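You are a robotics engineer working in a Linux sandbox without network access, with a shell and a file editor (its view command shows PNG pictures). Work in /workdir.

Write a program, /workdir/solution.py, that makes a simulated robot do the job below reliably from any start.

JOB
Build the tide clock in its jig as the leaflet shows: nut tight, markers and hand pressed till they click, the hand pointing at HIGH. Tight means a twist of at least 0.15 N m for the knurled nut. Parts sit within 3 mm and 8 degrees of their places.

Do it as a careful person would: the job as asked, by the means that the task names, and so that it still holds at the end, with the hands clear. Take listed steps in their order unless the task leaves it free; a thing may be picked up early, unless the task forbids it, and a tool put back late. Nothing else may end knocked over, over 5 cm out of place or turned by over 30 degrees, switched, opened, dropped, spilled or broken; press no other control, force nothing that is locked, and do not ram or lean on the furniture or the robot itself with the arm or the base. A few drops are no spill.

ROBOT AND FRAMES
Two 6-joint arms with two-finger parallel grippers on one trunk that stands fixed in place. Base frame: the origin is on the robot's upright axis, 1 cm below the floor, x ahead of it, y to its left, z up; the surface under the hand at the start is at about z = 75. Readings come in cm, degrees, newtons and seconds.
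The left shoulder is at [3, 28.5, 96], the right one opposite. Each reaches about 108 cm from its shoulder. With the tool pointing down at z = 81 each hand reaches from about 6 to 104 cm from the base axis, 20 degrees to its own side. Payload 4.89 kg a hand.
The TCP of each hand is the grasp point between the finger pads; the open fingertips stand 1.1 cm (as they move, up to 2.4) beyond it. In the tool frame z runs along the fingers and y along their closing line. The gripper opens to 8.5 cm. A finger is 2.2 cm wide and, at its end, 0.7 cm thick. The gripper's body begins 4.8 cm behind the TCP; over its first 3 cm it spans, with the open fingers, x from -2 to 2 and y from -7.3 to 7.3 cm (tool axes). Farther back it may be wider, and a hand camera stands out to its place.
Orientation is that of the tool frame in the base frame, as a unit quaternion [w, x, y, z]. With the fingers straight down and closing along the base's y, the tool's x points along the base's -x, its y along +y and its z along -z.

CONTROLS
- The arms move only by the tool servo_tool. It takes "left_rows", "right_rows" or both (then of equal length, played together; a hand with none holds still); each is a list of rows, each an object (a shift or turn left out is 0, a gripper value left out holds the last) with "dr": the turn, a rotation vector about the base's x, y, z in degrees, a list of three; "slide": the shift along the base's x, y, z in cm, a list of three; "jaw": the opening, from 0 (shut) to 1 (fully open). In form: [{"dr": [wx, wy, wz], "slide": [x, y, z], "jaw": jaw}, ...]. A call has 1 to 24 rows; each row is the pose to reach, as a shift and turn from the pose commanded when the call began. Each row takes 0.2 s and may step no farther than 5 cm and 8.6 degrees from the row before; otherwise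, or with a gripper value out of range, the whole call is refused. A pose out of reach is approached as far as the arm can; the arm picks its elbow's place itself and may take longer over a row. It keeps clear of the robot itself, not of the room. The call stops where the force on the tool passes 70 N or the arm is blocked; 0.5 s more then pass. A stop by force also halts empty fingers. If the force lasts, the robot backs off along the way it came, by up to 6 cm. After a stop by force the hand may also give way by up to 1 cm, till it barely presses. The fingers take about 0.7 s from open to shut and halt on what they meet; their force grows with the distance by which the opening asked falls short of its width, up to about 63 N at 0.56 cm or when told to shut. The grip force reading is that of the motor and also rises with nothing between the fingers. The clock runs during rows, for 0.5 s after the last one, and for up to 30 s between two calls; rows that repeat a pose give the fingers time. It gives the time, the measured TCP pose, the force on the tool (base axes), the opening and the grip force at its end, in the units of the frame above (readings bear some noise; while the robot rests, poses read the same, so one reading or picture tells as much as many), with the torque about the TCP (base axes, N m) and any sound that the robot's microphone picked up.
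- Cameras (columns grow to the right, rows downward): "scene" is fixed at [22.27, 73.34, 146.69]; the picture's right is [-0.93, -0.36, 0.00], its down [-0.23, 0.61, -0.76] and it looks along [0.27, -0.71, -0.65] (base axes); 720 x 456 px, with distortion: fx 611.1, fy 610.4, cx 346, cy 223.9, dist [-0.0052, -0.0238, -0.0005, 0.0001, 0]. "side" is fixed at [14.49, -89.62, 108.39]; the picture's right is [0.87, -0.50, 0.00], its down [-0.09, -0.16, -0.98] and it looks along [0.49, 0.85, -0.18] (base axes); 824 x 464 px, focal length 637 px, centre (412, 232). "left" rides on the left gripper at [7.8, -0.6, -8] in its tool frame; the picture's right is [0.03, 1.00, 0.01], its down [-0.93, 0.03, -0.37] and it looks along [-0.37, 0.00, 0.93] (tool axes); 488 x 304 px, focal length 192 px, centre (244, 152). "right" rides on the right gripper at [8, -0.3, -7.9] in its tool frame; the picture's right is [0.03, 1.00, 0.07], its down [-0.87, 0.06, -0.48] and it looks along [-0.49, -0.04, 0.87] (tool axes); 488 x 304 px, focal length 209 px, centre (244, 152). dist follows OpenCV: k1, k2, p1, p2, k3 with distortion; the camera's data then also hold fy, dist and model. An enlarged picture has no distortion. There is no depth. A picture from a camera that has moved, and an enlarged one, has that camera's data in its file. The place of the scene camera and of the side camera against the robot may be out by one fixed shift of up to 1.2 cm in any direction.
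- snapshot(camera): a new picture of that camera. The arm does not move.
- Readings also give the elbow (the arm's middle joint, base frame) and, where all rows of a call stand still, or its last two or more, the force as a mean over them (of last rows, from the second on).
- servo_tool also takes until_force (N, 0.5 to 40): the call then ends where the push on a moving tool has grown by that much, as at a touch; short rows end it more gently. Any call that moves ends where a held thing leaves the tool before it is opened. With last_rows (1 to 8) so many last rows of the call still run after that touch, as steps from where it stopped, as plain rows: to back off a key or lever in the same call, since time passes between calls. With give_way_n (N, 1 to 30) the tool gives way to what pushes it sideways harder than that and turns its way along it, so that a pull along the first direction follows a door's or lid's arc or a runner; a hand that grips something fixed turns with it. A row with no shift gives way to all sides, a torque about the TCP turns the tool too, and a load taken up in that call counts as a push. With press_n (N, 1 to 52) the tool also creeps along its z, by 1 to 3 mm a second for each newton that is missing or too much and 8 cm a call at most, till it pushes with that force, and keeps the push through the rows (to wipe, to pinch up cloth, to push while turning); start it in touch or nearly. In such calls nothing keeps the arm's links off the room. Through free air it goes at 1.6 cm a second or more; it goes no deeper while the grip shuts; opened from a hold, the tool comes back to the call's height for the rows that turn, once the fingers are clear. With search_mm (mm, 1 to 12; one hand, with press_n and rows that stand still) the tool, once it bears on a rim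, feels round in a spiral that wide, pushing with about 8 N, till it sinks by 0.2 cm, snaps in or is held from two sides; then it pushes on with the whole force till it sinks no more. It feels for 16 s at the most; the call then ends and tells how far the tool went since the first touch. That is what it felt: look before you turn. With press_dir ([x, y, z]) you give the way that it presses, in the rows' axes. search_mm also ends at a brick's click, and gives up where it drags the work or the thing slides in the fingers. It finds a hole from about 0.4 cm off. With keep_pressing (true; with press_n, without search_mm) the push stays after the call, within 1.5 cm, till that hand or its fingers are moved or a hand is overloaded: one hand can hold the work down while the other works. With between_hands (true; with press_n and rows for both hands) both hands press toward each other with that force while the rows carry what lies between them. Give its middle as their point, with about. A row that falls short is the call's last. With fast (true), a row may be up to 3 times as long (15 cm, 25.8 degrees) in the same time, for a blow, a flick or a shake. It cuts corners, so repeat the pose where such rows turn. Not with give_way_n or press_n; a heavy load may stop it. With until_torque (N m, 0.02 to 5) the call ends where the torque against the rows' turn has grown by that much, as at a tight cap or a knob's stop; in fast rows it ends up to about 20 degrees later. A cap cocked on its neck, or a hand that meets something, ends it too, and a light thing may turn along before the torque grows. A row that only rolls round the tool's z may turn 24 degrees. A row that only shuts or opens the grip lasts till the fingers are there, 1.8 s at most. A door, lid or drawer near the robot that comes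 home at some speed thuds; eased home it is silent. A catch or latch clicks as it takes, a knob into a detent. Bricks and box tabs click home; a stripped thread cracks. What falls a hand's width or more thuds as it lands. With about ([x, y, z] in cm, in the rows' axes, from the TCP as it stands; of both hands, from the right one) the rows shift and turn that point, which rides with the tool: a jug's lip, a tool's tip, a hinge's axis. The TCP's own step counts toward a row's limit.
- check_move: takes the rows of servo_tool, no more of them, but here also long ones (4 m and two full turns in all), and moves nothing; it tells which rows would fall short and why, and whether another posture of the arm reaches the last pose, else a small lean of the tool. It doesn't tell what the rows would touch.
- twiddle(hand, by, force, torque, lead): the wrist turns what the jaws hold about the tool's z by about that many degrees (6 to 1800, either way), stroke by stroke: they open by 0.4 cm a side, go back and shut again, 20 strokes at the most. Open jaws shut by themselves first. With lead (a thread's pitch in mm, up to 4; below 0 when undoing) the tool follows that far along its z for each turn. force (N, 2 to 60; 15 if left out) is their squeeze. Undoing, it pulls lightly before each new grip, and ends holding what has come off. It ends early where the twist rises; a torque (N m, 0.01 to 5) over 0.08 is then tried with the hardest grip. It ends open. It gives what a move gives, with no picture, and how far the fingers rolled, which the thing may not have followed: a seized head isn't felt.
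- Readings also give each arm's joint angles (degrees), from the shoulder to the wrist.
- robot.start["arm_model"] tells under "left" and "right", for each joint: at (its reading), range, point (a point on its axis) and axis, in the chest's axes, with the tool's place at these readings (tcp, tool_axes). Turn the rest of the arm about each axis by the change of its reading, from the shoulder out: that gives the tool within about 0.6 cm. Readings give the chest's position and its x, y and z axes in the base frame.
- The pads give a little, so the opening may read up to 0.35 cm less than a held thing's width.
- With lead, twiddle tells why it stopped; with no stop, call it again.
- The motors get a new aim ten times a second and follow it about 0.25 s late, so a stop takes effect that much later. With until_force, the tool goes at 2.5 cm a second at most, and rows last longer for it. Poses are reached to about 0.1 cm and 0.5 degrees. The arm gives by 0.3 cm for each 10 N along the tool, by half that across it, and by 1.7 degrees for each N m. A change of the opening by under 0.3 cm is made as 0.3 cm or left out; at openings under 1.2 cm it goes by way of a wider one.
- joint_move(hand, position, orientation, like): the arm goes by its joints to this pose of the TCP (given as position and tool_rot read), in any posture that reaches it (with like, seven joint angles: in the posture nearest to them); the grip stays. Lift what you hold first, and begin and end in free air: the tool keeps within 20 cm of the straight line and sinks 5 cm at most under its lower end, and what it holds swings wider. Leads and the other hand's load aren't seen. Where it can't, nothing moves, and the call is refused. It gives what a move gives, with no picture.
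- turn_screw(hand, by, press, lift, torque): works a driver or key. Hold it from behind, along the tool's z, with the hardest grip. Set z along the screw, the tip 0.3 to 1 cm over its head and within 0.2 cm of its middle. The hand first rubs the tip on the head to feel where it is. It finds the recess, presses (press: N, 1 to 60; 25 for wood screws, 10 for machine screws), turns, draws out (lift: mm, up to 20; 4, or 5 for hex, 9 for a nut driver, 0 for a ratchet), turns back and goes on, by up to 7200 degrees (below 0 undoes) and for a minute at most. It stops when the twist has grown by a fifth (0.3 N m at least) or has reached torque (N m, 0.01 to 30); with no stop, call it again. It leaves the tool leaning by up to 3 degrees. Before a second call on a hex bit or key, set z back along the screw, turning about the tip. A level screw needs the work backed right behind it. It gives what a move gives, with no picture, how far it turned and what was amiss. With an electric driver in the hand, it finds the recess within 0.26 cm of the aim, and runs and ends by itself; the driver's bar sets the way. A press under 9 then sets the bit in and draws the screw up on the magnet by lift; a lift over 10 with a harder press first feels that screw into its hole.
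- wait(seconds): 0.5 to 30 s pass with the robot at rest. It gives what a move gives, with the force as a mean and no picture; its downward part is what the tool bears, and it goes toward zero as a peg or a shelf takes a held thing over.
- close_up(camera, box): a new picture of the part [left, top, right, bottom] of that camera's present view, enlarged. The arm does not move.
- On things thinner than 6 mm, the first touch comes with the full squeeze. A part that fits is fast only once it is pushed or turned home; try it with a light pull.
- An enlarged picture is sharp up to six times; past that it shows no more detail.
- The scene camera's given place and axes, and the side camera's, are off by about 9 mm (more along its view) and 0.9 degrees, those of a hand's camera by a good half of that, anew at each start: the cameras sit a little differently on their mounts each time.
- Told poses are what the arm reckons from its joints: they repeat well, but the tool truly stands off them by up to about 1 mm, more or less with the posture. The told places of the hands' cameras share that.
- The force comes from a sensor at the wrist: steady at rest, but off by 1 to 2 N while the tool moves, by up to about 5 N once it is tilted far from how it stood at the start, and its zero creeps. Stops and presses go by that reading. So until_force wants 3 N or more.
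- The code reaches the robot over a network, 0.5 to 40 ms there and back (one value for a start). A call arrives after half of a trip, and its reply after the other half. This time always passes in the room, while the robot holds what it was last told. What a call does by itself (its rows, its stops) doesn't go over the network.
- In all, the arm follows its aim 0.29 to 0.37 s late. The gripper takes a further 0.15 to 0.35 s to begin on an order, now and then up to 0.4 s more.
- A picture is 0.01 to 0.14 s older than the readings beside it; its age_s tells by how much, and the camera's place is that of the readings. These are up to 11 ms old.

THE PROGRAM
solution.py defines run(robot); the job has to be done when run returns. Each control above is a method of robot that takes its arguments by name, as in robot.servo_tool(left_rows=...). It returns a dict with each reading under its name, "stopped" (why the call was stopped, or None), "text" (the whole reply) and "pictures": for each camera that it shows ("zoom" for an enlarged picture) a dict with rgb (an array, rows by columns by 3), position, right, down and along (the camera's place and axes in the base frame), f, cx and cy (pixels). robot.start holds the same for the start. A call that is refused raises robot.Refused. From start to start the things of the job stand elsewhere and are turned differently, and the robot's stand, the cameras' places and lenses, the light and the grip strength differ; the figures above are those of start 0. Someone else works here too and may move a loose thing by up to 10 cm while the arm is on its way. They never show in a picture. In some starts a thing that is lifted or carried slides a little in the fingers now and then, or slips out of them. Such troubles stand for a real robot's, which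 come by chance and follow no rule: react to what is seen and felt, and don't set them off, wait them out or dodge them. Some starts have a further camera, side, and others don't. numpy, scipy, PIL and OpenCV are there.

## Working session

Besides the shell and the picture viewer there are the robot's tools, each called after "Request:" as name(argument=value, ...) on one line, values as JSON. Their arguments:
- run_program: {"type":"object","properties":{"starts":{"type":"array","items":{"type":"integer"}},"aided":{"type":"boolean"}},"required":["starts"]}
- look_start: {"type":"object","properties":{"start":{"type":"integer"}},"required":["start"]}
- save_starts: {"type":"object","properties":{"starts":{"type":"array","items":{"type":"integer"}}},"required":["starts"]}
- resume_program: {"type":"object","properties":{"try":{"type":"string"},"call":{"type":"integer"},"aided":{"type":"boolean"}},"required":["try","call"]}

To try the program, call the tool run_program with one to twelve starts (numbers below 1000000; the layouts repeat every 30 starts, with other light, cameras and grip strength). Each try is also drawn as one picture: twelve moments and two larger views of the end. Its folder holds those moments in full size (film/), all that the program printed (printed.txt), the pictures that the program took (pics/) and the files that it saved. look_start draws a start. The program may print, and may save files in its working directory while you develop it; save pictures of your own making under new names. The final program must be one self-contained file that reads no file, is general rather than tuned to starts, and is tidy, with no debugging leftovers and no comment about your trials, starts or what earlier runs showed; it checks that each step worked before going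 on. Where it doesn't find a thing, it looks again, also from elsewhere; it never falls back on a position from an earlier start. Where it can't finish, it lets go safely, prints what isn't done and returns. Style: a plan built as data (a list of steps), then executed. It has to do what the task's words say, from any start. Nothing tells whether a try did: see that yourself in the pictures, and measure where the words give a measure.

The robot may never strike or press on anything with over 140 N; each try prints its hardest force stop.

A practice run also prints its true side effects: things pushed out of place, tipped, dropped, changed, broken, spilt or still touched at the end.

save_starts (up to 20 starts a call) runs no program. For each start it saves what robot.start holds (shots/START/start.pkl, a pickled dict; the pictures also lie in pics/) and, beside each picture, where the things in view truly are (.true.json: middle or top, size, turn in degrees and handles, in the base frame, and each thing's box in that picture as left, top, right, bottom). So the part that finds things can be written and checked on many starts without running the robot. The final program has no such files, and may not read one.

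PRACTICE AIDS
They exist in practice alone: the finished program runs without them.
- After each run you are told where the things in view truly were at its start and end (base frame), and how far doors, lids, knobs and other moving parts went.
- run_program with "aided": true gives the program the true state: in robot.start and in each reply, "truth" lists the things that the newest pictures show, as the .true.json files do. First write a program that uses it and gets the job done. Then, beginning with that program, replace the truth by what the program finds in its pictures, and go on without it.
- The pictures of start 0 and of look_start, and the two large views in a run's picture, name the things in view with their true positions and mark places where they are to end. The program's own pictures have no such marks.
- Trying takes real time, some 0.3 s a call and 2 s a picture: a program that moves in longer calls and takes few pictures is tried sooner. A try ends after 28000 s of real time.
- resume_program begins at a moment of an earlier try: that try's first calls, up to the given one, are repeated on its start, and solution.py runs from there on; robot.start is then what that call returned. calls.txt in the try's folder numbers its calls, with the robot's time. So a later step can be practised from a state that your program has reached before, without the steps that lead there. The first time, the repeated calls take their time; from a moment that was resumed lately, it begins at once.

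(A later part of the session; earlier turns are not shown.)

```bash
cd /workdir; cat src/45_bench.py src/50_survey.py
```

```text
# ---------------------------------------------------------------- the bench and moving about on it

# How far a way may swerve inward and upward, in cm.
DETOURS = ((0, None), (0, 0), (0, 1.8), (0, 3.5), (0, 7), (8, 7), (0, 14), (16, 12), (8, 22), (24, 18))


class Obstacles:
    """Convex bodies as prisms in their own frames; turned bodies count as cylinders."""

    def __init__(self, bodies):
        self.p = np.array([pose.world((body.min(0) + body.max(0)) / 2) for pose, body in bodies])
        self.R = np.array([pose.R for pose, _ in bodies])
        self.halves = np.array([pose.s * np.ptp(body, axis=0) / 2 for pose, body in bodies])[:, None]
        self.rounding = self.halves[..., 0] * np.array([[len(body) > 16] for _, body in bodies])

    def distance(self, points):
        q = np.abs((points - self.p[:, None]) @ self.R) - self.halves
        x, y, z = q[..., 0] + self.rounding, q[..., 1] + self.rounding, q[..., 2]
        side = np.hypot(np.maximum(x, 0), np.maximum(y, 0)) + np.minimum(np.maximum(x, y), 0) - self.rounding
        return (np.hypot(np.maximum(side, 0), np.maximum(z, 0)) + np.minimum(np.maximum(side, z), 0)).min(0)

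    def gaps(self, arm, pose, opening):
        """How far each piece of the arm stays off; the bulkier ones are given a wider berth."""
        points, radii = arm.spheres(pose, opening)
        return self.distance(points) - radii - 0.25 * np.maximum(radii - 0.35, 0)

    def room(self, arm, pose, opening):
        return self.gaps(arm, pose, opening).min()

    def crowding(self, arm, pose, opening):
        """How tight a pose is that is come to from above; infinite where it cannot be had."""
        if not (arm.reaches(pose) and arm.reaches(pose.shifted(4 * Z))):
            return np.inf
        gaps = self.gaps(arm, pose.shifted(0.25 * Z), opening)
        return np.exp(-2 * gaps).sum() if gaps.min() > 0.1 else np.inf

    def top(self, point):
        """The height of the highest surface below a point."""
        heights = point[2] - np.arange(0, 12, 0.01)
        inside = self.distance(np.c_[np.tile(point[:2], (len(heights), 1)), heights]) <= 0
        return heights[inside.argmax()]


class Bench:
    """The robot and all that it has found out about its workplace."""

    def __init__(self, robot):
        self.rig = Rig(robot)
        self.left, self.right = self.rig.arms
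        self.table, self.scale = TOLD_TABLE, 1.0
        self.dial = self.pedestal = self.jig = self.rack = self.leaflet = self.scrap_tray = None
        self.parts, self.spots = [], []
        self.arm, self.last_seen, self.bad_grasps = self.left, None, []

    @property
    def ground(self):
        """The jig's frame at the level of the bench top."""
        return Pose(np.r_[self.jig.p[:2], self.table], self.jig.R)

    def spans(self, point):
        """Whether a point lies over this workplace's share of the bench top."""
        x, y, _ = self.ground.local(point)
        return -27 < x < 34 and -56 < y < 37

    def seat(self, place):
        """The pose of a part at a place on the dial, or with no place in the jig's pocket."""
        return self.jig if place is None else Pose(self.dial.world(place), self.dial.R, self.scale)

    def floors(self):
        """The level things on which a part may lie, as far as they are known."""
        things = [(Pose(Z * self.table), TOP), (self.pedestal, PEDESTAL), (self.dial, DIAL_BODY),
                  (self.jig, JIG_BOARD), (self.rack, RACK_BLOCK), (self.rack, TRAY)]
        return [(pose, body) for pose, body in things if pose]

    def furniture(self):
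        room = self.jig and Pose(self.jig.p, self.jig.R)
        easel = room and room.carrying(Pose(NEIGHBOURS_EASEL, turn(-LEAFLET_LEAN * Y)))
        things = [(self.jig, JIG_FITTINGS), (room, KEEP_OUT), (self.rack, PEG), (self.leaflet, [EASEL]),
                  (easel, [EASEL]), (Pose(np.zeros(3)), [TRUNK])]
        return (self.floors() + [(pose, body) for pose, bodies in things if pose for body in bodies]
                + [self.scrap_tray] * bool(self.scrap_tray))

    def obstacles(self, without=None):
        """All that stands fast: the furniture, the parts that are known and those seated in the rack."""
        bodies = [(part.pose, body) for part in self.parts for body in BODIES[part.kind]
                  if part is not without and part.grip is None]
        bodies += [(spot.seat.pose, BODIES[spot.seat.kind][0]) for spot in self.spots if spot.seat]
        return Obstacles(bodies + [(pose, body) for pose, body in self.furniture() if body is not without])

    def litter(self):
        """The loose things, which would give way to a touch."""
        spots = [spot for spot in self.spots if spot.strength > 0.3 and not spot.seat and not spot.vain_looks]
        return Obstacles([(Pose(np.zeros(3)), TRUNK)] + [(Pose(spot.p), LUMP) for spot in spots])

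    def route(self, arm, goal, opening):
        """The corners of the ways to a goal that are clear and within reach, the roomy and low ones first."""
        fields, start = (self.obstacles(), self.litter()), arm.aim
        load = arm.held.grip.world(np.vstack(BODIES[arm.held.kind])) if arm.held else np.zeros((1, 3))

        def room(pose):
            return min(min(field.room(arm, pose, opening), field.distance(pose.world(load)).min()) for field in fields)

        ends = [(end, room(end)) for end in (start, goal)]

        def berth(pose):
            """The room at a pose, which counts as ample where it grows on the way from a tight end."""
            spare = room(pose) if arm.reaches(pose) else -np.inf
            needed = min(given - 0.2 * abs(given) - 0.05 + 0.15 * norm(pose.p - end.p)
                         + 0.02 * norm(turn_between(pose.R, end.R)) for end, given in ends)
            return np.inf if spare > needed else spare

        inward, narrow = unit((arm.shoulder + [35, -15 * arm.sign, 0] - (start.p + goal.p) / 2) * [1, 1, 0]), []
        for pull, rise in DETOURS:
            corners = [start, goal]
            if rise is not None:
                top = max(start.p[2], goal.p[2]) + rise
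                corners[1:1] = [Pose(np.r_[pose.p[:2], top] + pull * inward, pose.R) for pose in corners]
            way = [pose for a, b in zip(corners, corners[1:]) for pose in arm.path(a, b, 1.5)]
            berths = list(itertools.takewhile(lambda spare: spare > 0.4, map(berth, way)))
            if len(berths) == len(way) and min(berths) > 1.5:
                yield tuple(corners[1:])
            elif len(berths) == len(way):
                narrow.append((min(berths), tuple(corners[1:])))
        yield from (corners for _, corners in sorted(narrow, key=lambda entry: -entry[0]))

    def hover(self, arm, poses, height, opening=None):
        """Brings the tool to this height over the first of the poses that it can get to, and returns that pose."""
        for pose in itertools.islice(poses, 12):
            goal = pose.shifted(height * Z)
            for corners in itertools.islice(self.route(arm, goal, max(arm.opening, opening or 0.0)), 4):
                if self.rig.can_follow({arm: arm.through(corners + (pose,))}):
                    if not arm.go(*corners, opening=opening) or norm(arm.pose.p - goal.p) > 0.6:
                        arm.aim = arm.pose
                        raise Setback("the %s arm was stopped on its way" % arm.side)
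                    arm.aim = arm.aim.towards(arm.pose, 0.3)
                    return pose
        raise NoWay("no clear way for the %s arm" % arm.side)

    def travel(self, arm, goal, opening=None):
        self.hover(arm, [goal], 0.0, opening)

    def park(self, arm):
        rest = Pose([40.0, 70.0 * arm.sign, 114.0], tool(30 * arm.sign))
        if norm(arm.pose.p - rest.p) > 2.0:
            self.travel(arm, rest)

    def look(self, arm, point, distance, size, side=Z, yaw=None, shun=None):
        """A close-up of a point from about this distance, as nearly from the given side as may be.

        The hand turns as little as it can, or else to about `yaw`; `shun` is a side to keep away from.
        """
        obstacles, stations = self.obstacles(), []
        sight = turn(-17 * Y) @ Z
        for spin, pitch, farther in itertools.product(range(-180, 180, 20), range(-43, 48, 10), (0, 8)):
            R = tool(spin, pitch)
            pose = Pose(point - R @ (arm.camera.p + (distance + farther) * sight), R)
            if arm.reaches(pose):
                cost = angle_between(-R @ sight, side) + abs(pitch) / 5 + 2 * farther
                cost += abs(arm.roll(pose) - arm.roll(arm.aim)) / 20 if yaw is None else abs(wrap(spin - yaw)) / 2
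                cost += 0 if shun is None else 4 * max(0.0, 28 - angle_between(-R @ sight, shun))
                stations.append((cost, pose))
        clear = (pose for _, pose in sorted(stations, key=lambda s: s[0])
                 if obstacles.room(arm, pose, FULL_OPENING) > 1.0)
        self.hover(arm, clear, 0.0, FULL_OPENING)
        return arm.picture(point, size)

    def touch(self, arm, point, part=None):
        """Sets the shut fingers on what lies at about this point; returns the height of its top."""
        obstacles = self.obstacles(part)
        clear = (pose for pose in fingertip_poses(arm, point) if obstacles.room(arm, pose.shifted(0.6 * Z), 0.0) > 0.5)
        pose = self.hover(arm, clear, 2.2, 0.0)
        if arm.go(pose.shifted(-0.8 * Z), stride=0.2, until_force=4):
            raise Setback("nothing was felt where something should be")
        return arm.pose.world(pad_rim(0.0))[:, 2].min()


def fingertip_poses(arm, point):
    """Poses within reach that set the shut fingers on a point, the most upright and nearest first."""
    poses = [(abs(pitch), pinch(point, tool(yaw, pitch), 0.0, 0.0))
             for pitch in (0, -10, 10, -20, 20, -30, 30) for yaw in range(-180, 180, 15)]
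    poses.sort(key=lambda entry: entry[0] + abs(arm.roll(entry[1]) - arm.roll(arm.aim)) / 40)
    return (pose for _, pose in poses if arm.reaches(pose.shifted(-2 * Z)) and arm.reaches(pose.shifted(4 * Z)))


# ---------------------------------------------------------------- taking stock

OUTLOOKS = ((56, 27), (78, 30), (40, 30), (58, -5), (58, 50), (58, -35))
CALIBRATION = ((32, 0, 0), (22, 70, 30), (22, -70, 30), (15, 0, 12))  # distance, hand's yaw, slant of the view
PATCHES = ((-12, -20), (10, -24), (0, -42), (-14, 18), (8, 18), (0, 0))  # of the bench, from the jig


def find_dial(bench, arm):
    """Looks over the bench for the dial; returns the first sighting of its holes."""
    for x, y in OUTLOOKS:
        view = bench.look(arm, np.array([x, y, bench.table + 4.0]), 54, 44, Z - 0.2 * X, 0.0)
        for height in (4.7, 1.2):
            dial = spot_dial([view], bench.table + height)
            if dial:
                near = arm.picture(dial.p, 28)
                dial, sureness = orient_dial([near], spot_dial([near], dial.p[2]) or dial)
                sightings = sight_dial(near, dial)
                note("dial", dial, sureness, len(sightings))
                if sureness > 0.25 and sightings:
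                    nearer = bench.scale / dial.s if arm.calibrated else 1.0
                    bench.dial = Pose(near.camera.p + nearer * (dial.p - near.camera.p), dial.R, nearer * dial.s)
                    return sightings
    raise Setback("the dial was not found")


def sight_dial(view, dial):
    """The holes that a picture shows, with their pixels."""
    rough, _ = snap(view, dial, dial_outline, 1.6, "darkness")
    pose, share = fit([view], rough, dial_outline, (1, 1, 3, 2, 2, 3, 0), (5, 3, 2, 2), "darkness")
    uv = view.project(pose.world(DIAL_HOLES))
    shown = view.shows(uv)
    return [(view, DIAL_HOLES[shown], uv[shown])] if share > 0.5 and shown.sum() > 6 else []


def calibrate(bench, arm, sightings):
    """Finds how the camera sits on the hand, and the dial's pose and size, from views far and near."""
    for distance, yaw, slant in CALIBRATION:
        yaw += heading(bench.dial.p - arm.shoulder) / 2
        view = bench.look(arm, bench.dial.p, distance, 20, turn(Z * yaw) @ turn(-slant * Y) @ Z, yaw)
        sightings = sightings + sight_dial(view, bench.dial)
        if sightings:
            bench.dial, _ = solve_mount(sightings, bench.dial)
    if len(sightings) < 4:
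        raise Setback("the %s camera lost sight of the dial" % arm.side)
    bench.dial, unrest = solve_mount(sightings, bench.dial, feel_dial(bench, arm))
    views = [sighting[0] for sighting in sightings]
    bench.dial, _ = orient_dial(views, bench.dial)
    arm.white += np.median([tint_at(view, bench.dial.world(ring(5.8))) for view in views], 0)
    note("calibrated", arm.side, len(sightings), arm.mount, bench.dial, unrest, _, arm.white)
    if unrest > 0.2:
        raise Setback("the %s camera's views of the dial do not agree" % arm.side)
    bench.dial = arm.dial = Pose(bench.dial.p, turn(Z * bench.dial.yaw), bench.dial.s)
    bench.scale, arm.calibrated = bench.dial.s, True


def feel_dial(bench, arm):
    point = bench.dial.p + 3.4 * unit((arm.shoulder - bench.dial.p) * [1, 1, 0])
    point[2] = bench.touch(arm, point)
    arm.shift(4 * Z)
    return point


def spot_jig(bench, arm):
    """The rough pose of the jig, which is told from other boards by its pocket and screws."""
    top, scale = bench.table + JIG_THICK, bench.dial.s
    for step in ((0, -22), (0, 22), (-20, -10), (20, -10)):
        view = bench.look(arm, np.r_[bench.dial.p[:2] + step, top], 54, 44, Z - 0.2 * X, 0.0)
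        for board in spot_slabs(view, top, [JIG_HALF * scale] * 2, True):
            jig, share = locate([view], quarter_turns(Pose(board.p, board.R, scale)), jig_outline, 2.5)
            note("jig?", jig, share)
            if share > 0.65:
                return min(quarter_turns(jig), key=lambda pose: abs(pose.yaw))
    raise Setback("the jig was not found")


def from_two_sides(bench, arm, point, distance, size, spread=0.4):
    """Two views of a point, from either side of the arm's way to it."""
    ahead = unit((point - arm.shoulder) * [1, 1, 0])
    above, aside = Z - 0.2 * ahead, spread * np.cross(Z, ahead)
    first = bench.look(arm, point, distance, size, above + aside)
    return [first, bench.look(arm, point, distance, size, above - aside, shun=first.camera.p - point)]


def close_views(bench, point, *framing):
    """The same by the handier arm, or None where it cannot get there."""
    try:
        return from_two_sides(bench, arm_for(bench, point), point, *framing)
    except NoWay:
        return None


def find_jig(bench, arm):
    views = from_two_sides(bench, arm, bench.jig.p, 30, 30)
    jig, share = locate(views, quarter_turns(bench.jig), jig_outline, 3.0)
    note("jig", jig, share)
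    if share < 0.7:
        raise Setback("the jig could not be measured")
    bench.jig, bench.table = jig, jig.p[2] - JIG_THICK * jig.s


def behind_jig(bench):
    """Where an easel would stand if it were set close behind the jig."""
    foot = bench.jig.world([JIG_HALF + 1.5, 0, -JIG_THICK])
    return Pose(foot, bench.jig.R @ turn(-LEAFLET_LEAN * Y))


def find_leaflet(bench, arm):
    guess = behind_jig(bench).shifted(bench.jig.R @ (2.5 * X))
    views = [bench.look(arm, guess.world([13, 0, 0]), 45, 44, bench.jig.R @ [-0.8, side, 0.8]) for side in (0.3, -0.3)]
    pose, share = fit_leaflet(views, guess)
    note("leaflet", bench.jig.holding(pose), share)
    if share < 0.6:
        raise Setback("the leaflet was not found")
    bench.leaflet = pose


def read_leaflet(bench, arm):
    """The marker steps in their order, each a list of (hour, colour)."""
    view = bench.look(arm, bench.leaflet.world(PLAN_MIDDLE), 36, 10, bench.jig.R @ [-0.8, 0.1, 0.9])
    sheet, _ = snap(view, bench.leaflet, plan_outline, 1.2, "darkness")
    sheet, share = fit([view], sheet, plan_outline, (0.5, 0.5, 0.5, 1, 1, 1, 0), (4, 2), "darkness")
    paper = tint_at(view, sheet.world(PLAN_MIDDLE + box((-2, 0, 2), (-4.4, 4.4), (0,))))
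    shades = [tint_at(view, sheet.world(PLAN_MIDDLE + dot + ring(0.08, 0, 8))) - paper
              for dot in HOURS * PLAN_RING / DIAL_RING]
    colours = [marker_colour(shade) for shade in shades]
    view = bench.look(arm, bench.leaflet.world(np.mean(ICONS, (0, 1))), 38, 24, bench.jig.R @ [-0.8, 0.0, 0.8])
    if not view.shows(view.project(bench.leaflet.world(np.vstack(ICONS)))).all():
        raise Setback("the leaflet is partly hidden")
    icons = [{marker_colour(tint_at(view, bench.leaflet.world(icon + ring(0.2, 0, 8))) - paper) for icon in panel}
             for panel in ICONS]
    note("leaflet reads", share, colours, icons, np.array(shades).ravel())
    step_of = {colour: next((k for k, panel in enumerate(icons) if colour in panel), None) for colour in colours}
    if share < 0.6 or None in step_of.values() or sorted(map(colours.count, step_of)) != [1, 1, 2, 4, 4]:
        raise Setback("the leaflet could not be read")
    return [[(hour, colour) for hour, colour in enumerate(colours) if step_of[colour] == k] for k in range(len(icons))]


def take_stock(bench):
    """Finds the dial, the jig and the leaflet, and returns the leaflet's marker steps."""
    arm = bench.left
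    for each in bench.rig.arms:
        each.shift(Z * max(0.0, 112.0 - each.pose.p[2]))
    bench.park(bench.right)
    sightings = find_dial(bench, arm)
    bench.pedestal = bench.dial
    bench.jig = spot_jig(bench, arm)
    bench.leaflet = behind_jig(bench)
    calibrate(bench, arm, sightings)
    bench.pedestal = bench.dial
    find_jig(bench, arm)
    find_leaflet(bench, arm)
    return read_leaflet(bench, arm)


def use(bench, arm):
    """Lets one arm work alone, by its own measure of the dial."""
    bench.park(bench.left if arm is bench.right else bench.right)
    bench.arm = arm
    if not arm.calibrated:
        calibrate(bench, arm, sight_dial(bench.look(arm, bench.dial.p, 48, 24, Z - 0.2 * X), bench.dial))
    elif not arm.dial:
        measure_dial(bench, arm)
    bench.dial = arm.dial


def arm_for(bench, point):
    """The arm at work, or else the other one where a point lies beyond the jig on its side."""
    if bench.arm.sign * (point - bench.jig.p)[1] < -JIG_HALF:
        use(bench, bench.left if bench.arm is bench.right else bench.right)
    return bench.arm


def measure_dial(bench, arm):
    pose, share = fit_dial_face(from_two_sides(bench, arm, bench.dial.p, 22, 21), bench.dial)
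    note("dial measured", arm.side, pose, share)
    if share < 0.5:
        raise Setback("the dial is not where it was")
    bench.dial = arm.dial = pose if pose.tilt > 0.7 else Pose(pose.p, turn(Z * pose.yaw), pose.s)


def patches(bench, near):
    """Views of the bench with their middles, patch by patch outward from a point, from above and then aslant."""
    points = sorted((bench.ground.world([x, y, 1.0]) for x, y in PATCHES), key=lambda point: norm(point - near))
    for slant in ([-0.1, 0, 1], [-0.4, -0.45, 1], [-0.3, 0.45, 1]):
        for point in points:
            try:
                yield bench.look(arm_for(bench, point), point, 36, 32, bench.jig.R @ slant, bench.jig.yaw), point
            except NoWay:
                continue


def examine_slab(bench, slab):
    """The movement, if a black slab turns out to be it in close views."""
    top = slab.p + Z * (0.3 + JIG_THICK * (np.abs(bench.jig.local(slab.p)).max() < JIG_HALF))
    for _ in range(2):
        views = bench.spans(top) and close_views(bench, top, 22, 13)
        if not views:
            break
        pose, share = make_out_movement(views, Pose(top - 1.5 * Z, slab.R, bench.scale))
        note("movement", pose, share)
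        if share < 0.42 or norm(pose.world(1.5 * Z) - top) < 2.2:
            return Part("movement", pose) if share > 0.57 else None
        top = pose.world(1.5 * Z)
    return None


def find_movement(bench):
    """Looks over the bench for the movement, lying flat or else standing on an edge."""
    half = CASE_HALF * bench.scale + 0.1
    near, bench.last_seen = bench.jig.world([-15, 15, 0]) if bench.last_seen is None else bench.last_seen, None
    for view, _ in patches(bench, near):
        for height, halves in ((1.2, (half, half)), (5.5, (half, 1.0))):
            for slab in spot_slabs(view, bench.table + height, halves, False):
                part = examine_slab(bench, slab)
                if part:
                    bench.parts = [part]
                    return part
    raise Setback("the movement was not found")


def find_rack(bench, arm):
    scale, top = bench.scale, bench.table + RACK_THICK * bench.scale
    middle = (RACK_DEEP + TRAY_END) / 2
    for x, y in ((-2, -24), (-12, -24), (-12, 0)):
        view = bench.look(arm, bench.jig.world([x, y, 0]), 38, 36, Z - 0.1 * X, bench.jig.yaw)
        view.hide(bench.jig.world(np.vstack([JIG_BOARD, *JIG_FITTINGS])))
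        for board in spot_slabs(view, top - 0.4, scale * np.array([RACK_DEEP - middle, RACK_WIDE]), True):
            guesses = [Pose(pose.world([-middle, 0, 0.4]), pose.R, scale) for pose in quarter_turns(board)]
            rack, share = locate(from_two_sides(bench, arm, board.p, 28, 28), guesses, rack_outline, 2.5)
            note("rack", rack, share, rack.p[2] - top)
            if share > 0.75:
                bench.rack = rack
                return
    raise Setback("the rack was not found")


def note_spots(bench, view, middle):
    """Brings the list of small things up to date for all that a view shows."""
    known = [(bench.leaflet, SHEET)] + [bench.scrap_tray] * bool(bench.scrap_tray)
    known += [(part.pose, body) for part in bench.parts for body in BODIES[part.kind]
              if body is not CASE and body is not HANGER]
    seats = [Part("marker", Pose(bench.rack.world(hole), None, bench.scale)) for hole in RACK_HOLES]
    seats.append(Part("washer", Pose(bench.rack.world(WASHER_POST), None, bench.scale)))
    ground, fresh = Obstacles(bench.floors()), []
    for spot in spots_in(view, middle, 30):
        uv = view.project(spot.p)
        if any(depth_in(view, *thing, uv) > 0 for thing in known) or not bench.spans(spot.p):
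            continue
        seat = min(seats, key=lambda seat: norm(view.on_plane(uv, seat.middle) - seat.middle))
        if norm(view.on_plane(uv, seat.middle) - seat.middle) < 0.7:
            if not any(other.seat is seat for other in fresh) and stands_there(view, seat):
                seat.colour = head_colour(view, seat.pose) if seat.kind == "marker" else None
                spot.p, spot.seat, spot.name = seat.middle, seat, seat.name
            else:
                spot.vain_looks = 1
        if not spot.seat:
            spot.p = view.on_plane(uv, Z * (ground.top(spot.p + 8 * Z) + 0.8))
            spot.vain_looks = max(old.vain_looks for old in bench.spots + [spot] if same_spot(spot, old, 0.7))
        fresh.append(spot)
    bench.spots = fresh + [old for old in bench.spots if not view.shows(view.project(old.p + ring(2.0, 0, 8))).all()
                           and all(norm((old.p - new.p)[:2]) > 1.3 for new in fresh)]


def stands_there(view, part, least=0.6):
    """Whether a picture shows at least this share of the part's outline at its pose."""
    outline = head_outline if part.kind == "marker" else None
    reach = max(3, round(0.2 * view.pixels_per_cm(part.pose.p)))
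    pose, share = fit_part([view], part.kind, part.pose, (0.1, 0.1, 0, 0, 0, 0, 0), (reach, 3, 2), outline)
    note("stands", part.name, pose.p - part.pose.p, share)
    return share > least and norm(pose.p - part.pose.p) < 0.35


def seek(bench, name):
    """Finds a loose part by name, looking over more and more of the bench and at ever less likely spots.

    One that lies on the dial comes first, for it is in the way.
    """
    near, bench.last_seen = bench.rack.p if bench.last_seen is None else bench.last_seen, None
    for count, patch in enumerate(itertools.chain([None], patches(bench, near))):
        if patch:
            note_spots(bench, *patch)
        for _ in range(3):
            likely = [spot for spot in bench.spots if spot.doubt(name) < 1.1 + 0.08 * count]
            if not likely:
                break
            spot = min(likely, key=lambda spot: (spot.p[2] < bench.dial.p[2], spot.doubt(name)))
            part = spot.seat or examine(bench, spot)
            if not part:
                gone, spot.name, spot.vain_looks = spot.name, None, spot.vain_looks + 1
                if gone:
                    break
                continue
            body = Obstacles([(part.pose, body) for body in BODIES[part.kind]])
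            bench.spots = [other for other in bench.spots if body.distance(other.p[None])[0] > 0.7]
            if part.name == name:
                bench.parts.append(part)
                return part
            bench.spots.append(Spot(part.middle, np.array(TINTS[part.name]), 1.0, part.name))
    bench.spots = []
    raise Setback("no %s was found" % name)


def examine(bench, spot):
    """The loose part that a spot turns out to be, or None."""
    size = 12 if unlikeness(spot.tint, "hand") < 1.1 else 7
    views = close_views(bench, spot.p, 19, size, (0.35, -0.55, 0.25)[spot.vain_looks % 3])
    part = views and make_out(views, spot, Obstacles(bench.floors()), bench.scale)
    return part if part and all(norm(part.middle - other.middle) > 0.6 for other in bench.parts) else None


def look_over_parts(bench):
    use(bench, bench.right)
    find_rack(bench, bench.right)
    views = list(itertools.islice(patches(bench, bench.ground.world(-50 * Y)), 3))
    outermost = views[0][0].reduced(2)
    outermost.hide(bench.rack.world(np.vstack([RACK_BLOCK + Z, TRAY])))
    bench.scrap_tray = spot_scrap_tray(outermost, bench.ground)
    note("scrap", bench.scrap_tray and (bench.jig.holding(bench.scrap_tray[0]), np.ptp(bench.scrap_tray[1], axis=0)))
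    for view, point in views:
        note_spots(bench, view, point)
```

```bash
cd /workdir; cat src/60_handle.py; cat dev/stressm.py dev/full.py dev/trace.py
```

```text
# ---------------------------------------------------------------- taking parts and putting them down

Handling = collections.namedtuple("Handling", [
    "level",    # the height on the part at which it is gripped
    "dip",      # how far the pads reach below that
    "width",
    "slant",    # how far from upright the tool may be that sets it in
    "entry",    # the height over its seat at which it may first touch
    "enough"])  # and that from which it finds its seat by itself
HANDLING = {"movement": Handling(1.2, 0.42, 2 * CASE_HALF, 32, POCKET_HEIGHT, 0.3),
            "washer": Handling(0.09, 0.3, 2 * WASHER_RADIUS, 64, 2.07, 0.65),
            "nut": Handling(0.42, 0.25, 2 * NUT_RADIUS, 4, 1.17, 0.3),
            "marker": Handling(0.5, 0.3, 2 * HEAD_RADIUS, 64, STEM_LENGTH, 0.68),
            "hand": Handling(0.75, 0.42, 2 * HUB_RADIUS, 64, 0.5, 0.16)}
SLIGHT_PITCHES, STEEP_PITCHES = (0, -15, 15, -30, 30), (-38, -44, 45, 52, 60)
SLIDES = (0.45, 0.9)
FAILED_GRASP = 30.0
PROBES = np.vstack([np.zeros(3), ring(0.22, 0, 6), ring(0.45, 0, 10)])

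Grasp = collections.namedtuple("Grasp", "cost risk arm pose opening square onward", defaults=[None])


def case_side(pose, way):
    """The direction straight across the movement's case that is nearest to this one."""
    return max((side.R[:, 0] for side in quarter_turns(pose)), key=lambda across: across @ way)


def square_pinches(part, floor):
    """Tool poses that close squarely across a part's axis, with the width that they meet."""
    level, dip, width = HANDLING[part.kind][:3]
    point, tilt = part.pose.world(Z * level), part.pose.tilt
    dip = min(dip if tilt < 30 else 0.72, point[2] - floor + 0.08)
    if 30 < tilt < 150:
        yaws = heading(part.pose.axis) + np.array([0, 180])
    else:
        yaws = part.pose.yaw + np.arange(0, 360, 90 if part.kind == "movement" else 15)
    for yaw, pitch in itertools.product(yaws, SLIGHT_PITCHES + (STEEP_PITCHES if tilt > 30 else ())):
        pose = pinch(point, tool(yaw, pitch), dip, width)
        if tilt > 30 and pitch:
            # The pads' leading corner will be their lowest once the part is turned: hold it back.
            ahead, lead = unit(pose.axis * [1, 1, 0]), 0.62 if part.kind in ("hand", "movement") else 0.82
            pose = pose.shifted(ahead * min(0.0, lead - ((pose.world(pad_rim(width)) - point) @ ahead).max()))
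        if part.kind == "movement":
            pose = Pose(point, swing(pose.R[:, 1], case_side(part.pose, pose.R[:, 1]))).carrying(pose.shifted(-point))
        yield pose, width * part.pose.s


def makeshift_pinches(part, floor):
    """Tool poses that close on a part's body from any side, to get it out of a corner."""
    body = part.pose.world(np.vstack(BODIES[part.kind][:1 + (part.kind == "marker")])) - part.middle
    dip = min(0.38, part.middle[2] - floor + 0.08)
    for yaw, pitch, slide in itertools.product(range(0, 360, 15), SLIGHT_PITCHES + (45,), (0, -0.7, 0.7)):
        R = tool(heading(part.pose.axis) + yaw, pitch)
        span = body @ R[:, 1]
        point = part.middle + R[:, 1] * (span.max() + span.min()) / 2 + slide * np.cross(R[:, 1], Z)
        yield pinch(point, R, dip, np.ptp(span)), np.ptp(span)


def same_grasp(one, other):
    """Whether two tool poses put the fingers at about the same places, on whichever side the camera is."""
    return norm(one.p - other.p) < 1.0 and min(norm(turn_between(one.spun(spin).R, other.R)) for spin in (0, 180)) < 20


def closes_freely(obstacles, part, arm, pose, width):
    """Whether the fingers would catch nothing but the part, nor land on what sticks out of it."""
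    limbs = part.kind in ("hand", "movement") and Obstacles([(part.pose, body) for body in BODIES[part.kind][1:]])
    if limbs and any(limbs.room(arm, pose.shifted(height * Z), width) < 0 for height in (0.0, 0.6, 1.2)):
        return False
    return obstacles.room(arm, pose.shifted(0.25 * Z), width) > 0


def grasps(bench, part, pinches=square_pinches):
    """The ways to take a part, the easiest first."""
    obstacles, litter, found = bench.obstacles(part), bench.litter(), []
    floor = Obstacles(bench.floors()).top(part.middle + 0.3 * Z)
    for (pose, width), arm in itertools.product(pinches(part, floor), bench.rig.arms):
        for play in (1.1, 0.6):
            opening = min(width + play, FULL_OPENING)
            cost = obstacles.crowding(arm, pose, opening)
            if cost < np.inf and closes_freely(obstacles, part, arm, pose, width):
                risk = (25 * max(0.0, 0.3 - litter.room(arm, pose, opening))
                        + sum(FAILED_GRASP for bad in bench.bad_grasps if same_grasp(bad, pose)))
                cost += (risk - 10 * play + abs(arm.roll(pose)) / 60 + 60 * (arm is not bench.arm)
                         + (part.pose.tilt < 30) * angle_between(pose.axis, -part.pose.axis))
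                found.append(Grasp(cost, risk, arm, pose, opening, pinches is square_pinches))
                break
    return sorted(found, key=lambda grasp: grasp.cost)


def interim_grasps(bench, part):
    """Grasps to lay a part down anew with: square ones that can turn it over, and then those on its ends."""
    yield from sorted(grasps(bench, part),
                      key=lambda way: way.cost + 2 * max(90, angle_between(way.pose.axis, -part.pose.axis)))[:4]
    yield from sorted(grasps(bench, part, makeshift_pinches),
                      key=lambda way: way.cost - 60 * (way.pose.R[:, 1] @ part.pose.axis) ** 2 - way.pose.tilt / 3)[:8]


def pad_clearance(bench, part, pose):
    """How much higher than at its seat a part has to stay for the pads to clear the dial."""
    if part.kind == "movement":
        return -np.inf
    return bench.dial.p[2] + 0.08 - pose.world(pad_rim(HANDLING[part.kind].width))[:, 2].min()


def spins(bench, arm, part, grip, seat):
    """The costs and turns about its seat's axis with which a part, so gripped, can be set in, the easiest first."""
    handling, obstacles, found = HANDLING[part.kind], bench.obstacles(part), []
    lift = max(0.0, pad_clearance(bench, part, seat.holder(grip)))
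    if lift < handling.enough and angle_between(grip.axis, -Z) < handling.slant:
        for spin in (0,) if part.kind in ("movement", "hand") else range(0, 360, 15):
            pose = seat.spun(spin).holder(grip).shifted(lift * Z)
            found.append((obstacles.crowding(arm, pose, handling.width + 0.9) + abs(arm.roll(pose)) / 60, spin))
    return sorted(entry for entry in found if entry[0] < np.inf)


def direct_grasps(bench, part, seat):
    """A few grasps with which a part can be set straight into its seat, the easiest first."""
    options = ((grasp, spins(bench, grasp.arm, part, grasp.pose.holding(part.pose), seat))
               for grasp in grasps(bench, part) if grasp.risk <= FAILED_GRASP)
    fitting = (grasp._replace(cost=grasp.cost + turns[0][0] + 20 / len(turns),
                              onward=seat.spun(turns[0][1]).holder(grasp.pose.holding(part.pose)))
               for grasp, turns in options if turns)
    return sorted(itertools.islice(fitting, 6), key=lambda grasp: grasp.cost)


def approach(bench, part, ways):
    """Brings a hand over a part for the first of these grasps that it can get to; returns that grasp, or None."""
    for grasp in ways:
        arm = grasp.arm
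        use(bench, arm)
        if grasp.onward and not bench.rig.can_follow({arm: arm.through((grasp.onward.shifted(10 * Z), grasp.onward))}):
            continue
        try:
            bench.hover(arm, [grasp.pose], 5.0 if part.kind == "movement" else 3.0, grasp.opening)
            return grasp
        except NoWay:
            continue
    return None


def take(bench, part, grasp):
    """Grips and lifts the part over which the hand stands."""
    arm, pose = grasp.arm, grasp.pose
    note("take", part.name, part.pose, arm.side, pose, grasp.cost, grasp.opening, grasp.square, grasp.risk)
    if angle_between(arm.pose.carrying(arm.camera).p - part.middle, Z) < 45:
        view = arm.picture(part.middle, 4 + 1.6 * HANDLING[part.kind].width)
        if not stands_there(view, part, 0.4):
            raise Setback("the %s is no longer where it was" % part.name)
    bench.bad_grasps.append(pose)
    if not arm.go(pose, stride=0.25, until_force=4):
        if arm.pose.p[2] > pose.p[2] + 0.3:
            raise Setback("the fingers met something beside the %s" % part.name)
        arm.shift(0.08 * Z)
    width = HANDLING[part.kind].width * bench.scale
    arm.set_jaws(width - 0.5)
    note("gripped", arm.opening, width)
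    if not -0.35 < arm.opening - width < (0.2 if grasp.square else FULL_OPENING):
        raise Setback("the %s was not gripped" % part.name)
    grip = arm.pose.holding(part.pose)
    if grasp.square:
        R = swing(case_side(grip, Y), Y) if part.kind == "movement" else swing(grip.axis, grip.axis * [1, 0, 1])
        grip = grip.turned_about(MIDDLES[part.kind], R @ grip.R).shifted(-Y * grip.world(MIDDLES[part.kind]))
    arm.held, part.grip, part.down = part, grip, -arm.pose.R[2]
    carry(bench.rig, {arm: grip}, arm.aim.carrying(grip).shifted(3.2 * Z), stride=0.5)
    bench.bad_grasps.pop()


def glide(start, goals, stride):
    """Evenly spaced poses from a start through the goals."""
    poses = []
    for a, b in zip((start,) + goals, goals):
        count = int(max(norm(b.p - a.p) / stride, norm(turn_between(a.R, b.R)) / 4)) + 1
        poses += [a.towards(b, (k + 1) / count) for k in range(count)]
    return poses


def carry(rig, grips, *goals, stride=0.2):
    """Moves a thing that one or two hands hold; returns the force that acts on them together."""
    arm, grip = next(iter(grips.items()))
    poses = glide(arm.aim.carrying(grip), goals, stride) + [goals[-1]]
    if not rig.play({arm: [pose.holder(grip) for pose in poses] for arm, grip in grips.items()}):
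        raise Setback("a part was lost or stopped while it was carried")
    return sum(arm.force for arm in grips)


def sight_held(view, arm, part):
    """The pose of a held part and the share of its outline that shows.

    Its weight may have made it slide, though not across the fingers. Where a pointer droops, the hub tells the place.
    """
    spread, fits = (0.2, 0.2, 0.2, 0, 0, 5 * (part.kind in ("hand", "movement")), 0.2), []
    slides = [(0.0, -Z), *itertools.product(SLIDES, (-Z, arm.pose.R @ part.down))]
    for (slide, down), outline in itertools.product(slides, (None, hub_outline)[:1 + (part.kind == "hand")]):
        guess = part.pose.shifted(slide * down)
        pose, share = fit_part([view], part.kind, guess, spread, (8, 4, 2, 2), outline)
        doubt = (0.2 * (slide > 0) + 0.1 * slide + norm(pose.p - guess.p) + 2 * abs(pose.s / guess.s - 1)
                 + 3 * max(0.0, abs((pose.p - guess.p) @ arm.pose.R[:, 1]) - 0.12) + 0.2 * bool(outline))
        fits.append((share - doubt, pose, share))
    return max(fits, key=lambda found: found[0])[1:]


def regauge(bench, arm, seat):
    """Measures in one picture how the part sits between the fingers and where its seat is, which it returns."""
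    part = arm.held
    part.pose = arm.pose.carrying(part.grip)
    view = arm.picture(part.middle - Z, {"movement": 13, "hand": 12}.get(part.kind, 8))
    pose, share = sight_held(view, arm, part)
    note("regauge", part.name, (pose.p - part.pose.p) @ arm.pose.R, pose.s / part.pose.s, share)
    if share > 0.5:
        part.grip = arm.pose.holding(Pose(pose.world(MIDDLES[part.kind]) - part.pose.s * pose.R @ MIDDLES[part.kind],
                                          pose.R, part.pose.s))
    for body in BODIES[part.kind]:
        view.hide(pose.world(body))
    if part.kind != "movement":
        dial, share = fit([view], bench.dial, dial_outline, (0.03, 0.03, 0.01, 0, 0, 0, 0), (6, 3, 2), "darkness")
        note("   seat", dial.p - bench.dial.p, share)
        if share > 0.5:
            return seat.shifted(dial.p - bench.dial.p)
    return seat


def feel_in(rig, grips, seat, entry, enough, lowest):
    """Lowers a carried thing onto its seat, giving way sideways and trying round about where it stands on a rim."""
    arm, grip = next(iter(grips.items()))
    for probe in PROBES:
        goal, height, push, stalls = seat.shifted(probe), entry, np.zeros(3), 0
        unloaded = carry(rig, grips, goal.shifted((entry + 0.35) * Z))
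        while height > lowest if push[2] < 7 else norm(push[:2]) > 1.5 and stalls < 3:
            if push[2] < 7:
                height = max(lowest, height - 0.35)
            else:
                stalls += 1
            if norm(push[:2]) > 1.5:
                goal = goal.shifted(np.clip(push * [1, 1, 0] / 50, -0.1, 0.1))
            push = carry(rig, grips, goal.shifted(height * Z)) - unloaded
        left = arm.pose.carrying(grip).p[2] - seat.p[2]
        note("felt", probe, goal.p - seat.p, left, height, push)
        if left < max(enough, lowest + 0.2):
            return True
        carry(rig, grips, goal.shifted((entry + 0.6) * Z), stride=0.5)
    return False


def let_go(arm):
    part = arm.held
    part.pose = arm.pose.carrying(part.grip)
    arm.go(Pose(np.r_[arm.aim.p[:2], max(arm.aim.p[2], arm.pose.p[2])], arm.aim.R))
    arm.set_jaws(arm.opening + 0.9)
    arm.held = part.grip = None
    arm.shift((5.0 if part.kind == "movement" else 3.2) * Z, stride=0.8)


def free_places(bench, arm):
    """Clear places on as much of the bench as has been looked over, the roomiest and handiest first."""
    places = bench.ground.world(box(range(-18, 14, 2), range(-44, 32, 2), (0,)) if bench.rack
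                                else box(range(-20, 14, 2), range(6, 32, 2), (0,)))
    room = np.min([field.distance(places + Z) for field in (bench.obstacles(TOP), bench.litter())], 0)
    stretch = norm((places - arm.shoulder - [46, -22 * arm.sign, 0])[:, :2], axis=1)
    chosen = []
    for k in np.argsort(0.08 * stretch - np.minimum(room, 7.0)):
        if room[k] > 3.0 and all(norm(places[k] - other) > 7 for other in chosen):
            chosen.append(places[k])
    return chosen


def resting_poses(bench, arm):
    """Tool poses that lay the held part down at a clear place: a marker on its side, all else upright."""
    part, obstacles = arm.held, bench.obstacles()
    body = np.vstack([part.grip.world(np.vstack(BODIES[part.kind])), pad_rim(arm.opening)])
    tilt = 86.0 if part.kind == "marker" else 0.0
    pitch = min(range(-38, 61, 2), key=lambda pitch: abs(angle_between(tool(0, pitch) @ part.grip.axis, Z) - tilt)
                + abs(pitch) / 5)
    for place in free_places(bench, arm):
        poses = [Pose(np.r_[(place - R @ part.grip.p)[:2], bench.table - (body @ R[2]).min()], R)
                 for R in (tool(yaw, pitch) for yaw in range(0, 360, 30))]
        costs = [obstacles.crowding(arm, pose, arm.opening + 0.9) + abs(arm.roll(pose)) / 60 for pose in poses]
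        yield from (poses[k] for k in np.argsort(costs) if costs[k] < np.inf)


def lay_down(bench, arm, seat=None):
    """Puts the held part on the bench, if possible so that it can be taken to the given seat from there."""
    part = arm.held
    poses, scores = list(itertools.islice(resting_poses(bench, arm), 48)), []
    for pose in poses * bool(seat):
        ways = direct_grasps(bench, Part(part.kind, pose.carrying(part.grip)), seat)
        scores.append((sum(1.0 if way.arm is arm else 0.2 for way in ways), pose))
        if scores[-1][0] >= 3:
            break
    pose = bench.hover(arm, [pose for _, pose in sorted(scores, key=lambda entry: -entry[0])[:3]] + poses, 2.5)
    note("lay down", part.name, pose.carrying(part.grip))
    arm.go(pose.shifted(-0.6 * Z), stride=0.25, until_force=4)
    let_go(arm)
    forget(bench, part)


def forget(bench, part):
    """Keeps of a loose part only about where it should be."""
    bench.parts.remove(part)
    bench.last_seen = part.middle
    if part.name in TINTS:
        level = Obstacles(bench.floors()).top(part.middle + Z) + 0.7
        bench.spots.insert(0, Spot(np.r_[part.middle[:2], level], np.array(TINTS[part.name]), 9.0, part.name))


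def fetch(bench, name, place):
    """Takes up a part so that it can go to its place; lays it down anew where that needs another grip."""
    for _ in range(4):
        part = find_movement(bench) if name == "movement" else seek(bench, name)
        arm_for(bench, part.middle)
        tumbled = part.kind == "movement" and part.pose.tilt > 30
        direct = not tumbled and approach(bench, part, direct_grasps(bench, part, bench.seat(place)))
        grasp = direct or approach(bench, part, interim_grasps(bench, part))
        if not grasp:
            raise Setback("there is no room to grip the %s" % name)
        take(bench, part, grasp)
        if direct:
            return part
        lay_down(bench, bench.arm, bench.seat(place))
    raise Setback("no grip was found with which the %s can be fitted" % name)


def bring(bench, name, place):
    """Fetches a part and lowers it onto its seat; it is still held afterwards."""
    part = fetch(bench, name, place)
    arm, handling = bench.arm, HANDLING[part.kind]
    part.seat, part.clicks = bench.seat(place), bench.rig.clicks
    for _ in range(2):
        seat = bench.seat(place)
        poses = [seat.spun(spin).holder(part.grip) for _, spin in spins(bench, arm, part, part.grip, seat)]
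        seat = bench.hover(arm, poses, handling.entry + 2.2).carrying(part.grip)
        note("bring", name, seat.holder(part.grip))
        seat = regauge(bench, arm, seat)
        pose = seat.holder(part.grip)
        arm.go(pose.shifted((handling.entry + 0.9) * Z), stride=0.25)
        arm.aim = arm.aim.towards(arm.pose, 0.6)
        lowest = max(-0.25, pad_clearance(bench, part, pose))
        if feel_in(bench.rig, {arm: part.grip}, seat, handling.entry, handling.enough, lowest):
            return part
    raise Setback("the %s did not go into its place" % name)



# ---- dev stress: emulate a drop of the movement
import sys as _sys
_STOP=1
_DONE=set()
_hover=Bench.hover
def _hover2(self,arm,poses,height,opening=None):
    p=arm.held
    if p and p.name=='movement' and p.name not in _DONE and _sys._getframe(1).f_code.co_name=='bring':
        _DONE.add(p.name)
        goal=poses[0].shifted(height*Z)
        corners=next(self.route(arm,goal,arm.opening))
        way=arm.through(corners)
        f=np.random.default_rng(int(self.rig.robot.start['left_position'][0]*100)).uniform(0.25,0.95)
        way=way[:max(1,int(f*len(way)))]
        self.rig.play({arm:way+way[-1:]})
        w=arm.opening
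        arm.set_jaws(w+0.7);arm.set_jaws(w-0.5)
        note('DROPPED',p.name,f,arm.pose,self.jig.holding(arm.pose.carrying(p.grip)))
        checkpoint(self,'d',steps=[],k=0)
        raise Setback('dropped')
    return _hover(self,arm,poses,height,opening)
Bench.hover=_hover2
_BLOB=None
def run(robot):
    robot=_Proxy(robot);k0=0
    try:
        if _BLOB:
            import base64;d=restore(robot,base64.b64decode(_BLOB));b,steps,k0=d['bench'],d['steps'],d.get('k',0)
        else:
            b=Bench(robot);steps=persist(b,Step('stock',take_stock));note(steps)
        for k,step in enumerate(assembly(steps)):
            if k<k0: continue
            if k>=globals().get('_STOP',99): break
            checkpoint(b,str(k),steps=steps,k=k);note('STEP',step[0])
            persist(b,step)
        else: print('DONE');note('DONE')
    except Exception: note(_tb.format_exc()); print(_tb.format_exc()[-100:])
    stand_down(b)

# ---- dev tracing
import pickle as _pk, io as _io, time as _time, traceback as _tb
np.set_printoptions(precision=2,suppress=True,linewidth=250)
_LOG=open('log.txt','w'); NCALL=[0]; VERB=[True]; _T=[0.0]
def note(*a):
    print(f'#{NCALL[0]}',*[f'{x:.3f}' if isinstance(x,(float,np.floating)) else x for x in a],file=_LOG,flush=True)
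def where(e): return ' '.join(f.name for f in _tb.extract_tb(e.__traceback__)[1:])
class _Proxy:
    def __init__(s,r): s._r=r; s.start=r.start; s.Refused=r.Refused
    def __getattr__(s,n):
        f=getattr(s._r,n)
        def g(**k):
            dt=_time.process_time()-_T[0]
            if dt>4: note('  . cpu',dt)
            NCALL[0]+=1
            try: r=f(**k)
            finally: _T[0]=_time.process_time()
            if n in('snapshot','close_up'): note('  . pic',k.get('camera'))
            if n=='check_move' and 'every row is in reach' not in r['text']: note('  . check',r['text'][:200].replace('\n',' '))
            return r
        return g
_call=Rig.call
def _tcall(self,control,**kw):
    r=_call(self,control,**kw)
    extra={k:v for k,v in r.items() if not k.startswith(('left_','right_','chest','left j','right j')) and k not in('text','pictures','truth','time_s') and v is not None}
    if extra.get('stopped'): extra={k:v for k,v in extra.items() if not k.startswith('stopped ')};extra['stopped']=extra['stopped'].replace('the force on the tool changed by as much as was asked','FORCE').split('; the commanded')[0]
    o={k:v for k,v in kw.items() if not k.endswith('_rows')}
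    s=f"  . t{r['time_s']} {control if control!='servo_tool' else ''} {o or ''}"
    for a in self.arms:
        if a.side+'_rows' in kw or kw.get('hand')==a.side: s+=f" {a.side[0].upper()}{a.pose.p} F{a.force} T{a.torque} w{a.opening} g{r[a.side+'_grasp_force']}"
    if any(k not in('stopped','heard') for k in extra) and control=='servo_tool': s='!!'+s
    note(s,extra or '')
    return r
Rig.call=_tcall
Arm.torque=property(lambda s:np.array(s.rig.state[s.side+"_ft_torque"],float))
Pose.__repr__=lambda s:f"<{s.p} "+(f"axis{heading(s.axis):.0f}" if 12<s.tilt<168 else f"yaw{s.yaw:.1f}")+f" tilt{s.tilt:.1f}>"
class _P(_pk.Pickler):
    def persistent_id(s,o):
        if isinstance(o,_Proxy): return 'robot'
        if isinstance(o,type) and globals().get(o.__name__) is o and o.__module__==Pose.__module__: return o.__name__
def checkpoint(bench,tag,**more):
    st=bench.rig.state; bench.rig.state=None
    with open(f'ck_{NCALL[0]}_{tag}.pkl','wb') as f: _P(f,protocol=1).dump(dict(bench=bench,n=NCALL[0],**more))
    bench.rig.state=st; note('CHECKPOINT',tag)
def restore(robot,blob):
    class U(_pk.Unpickler):
        def persistent_load(s,k): return robot if k=='robot' else globals()[k]
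    d=U(_io.BytesIO(blob)).load(); d['bench'].rig.state=robot.start; NCALL[0]=d['n']
    return d
Part.seat=Part.clicks=None
```

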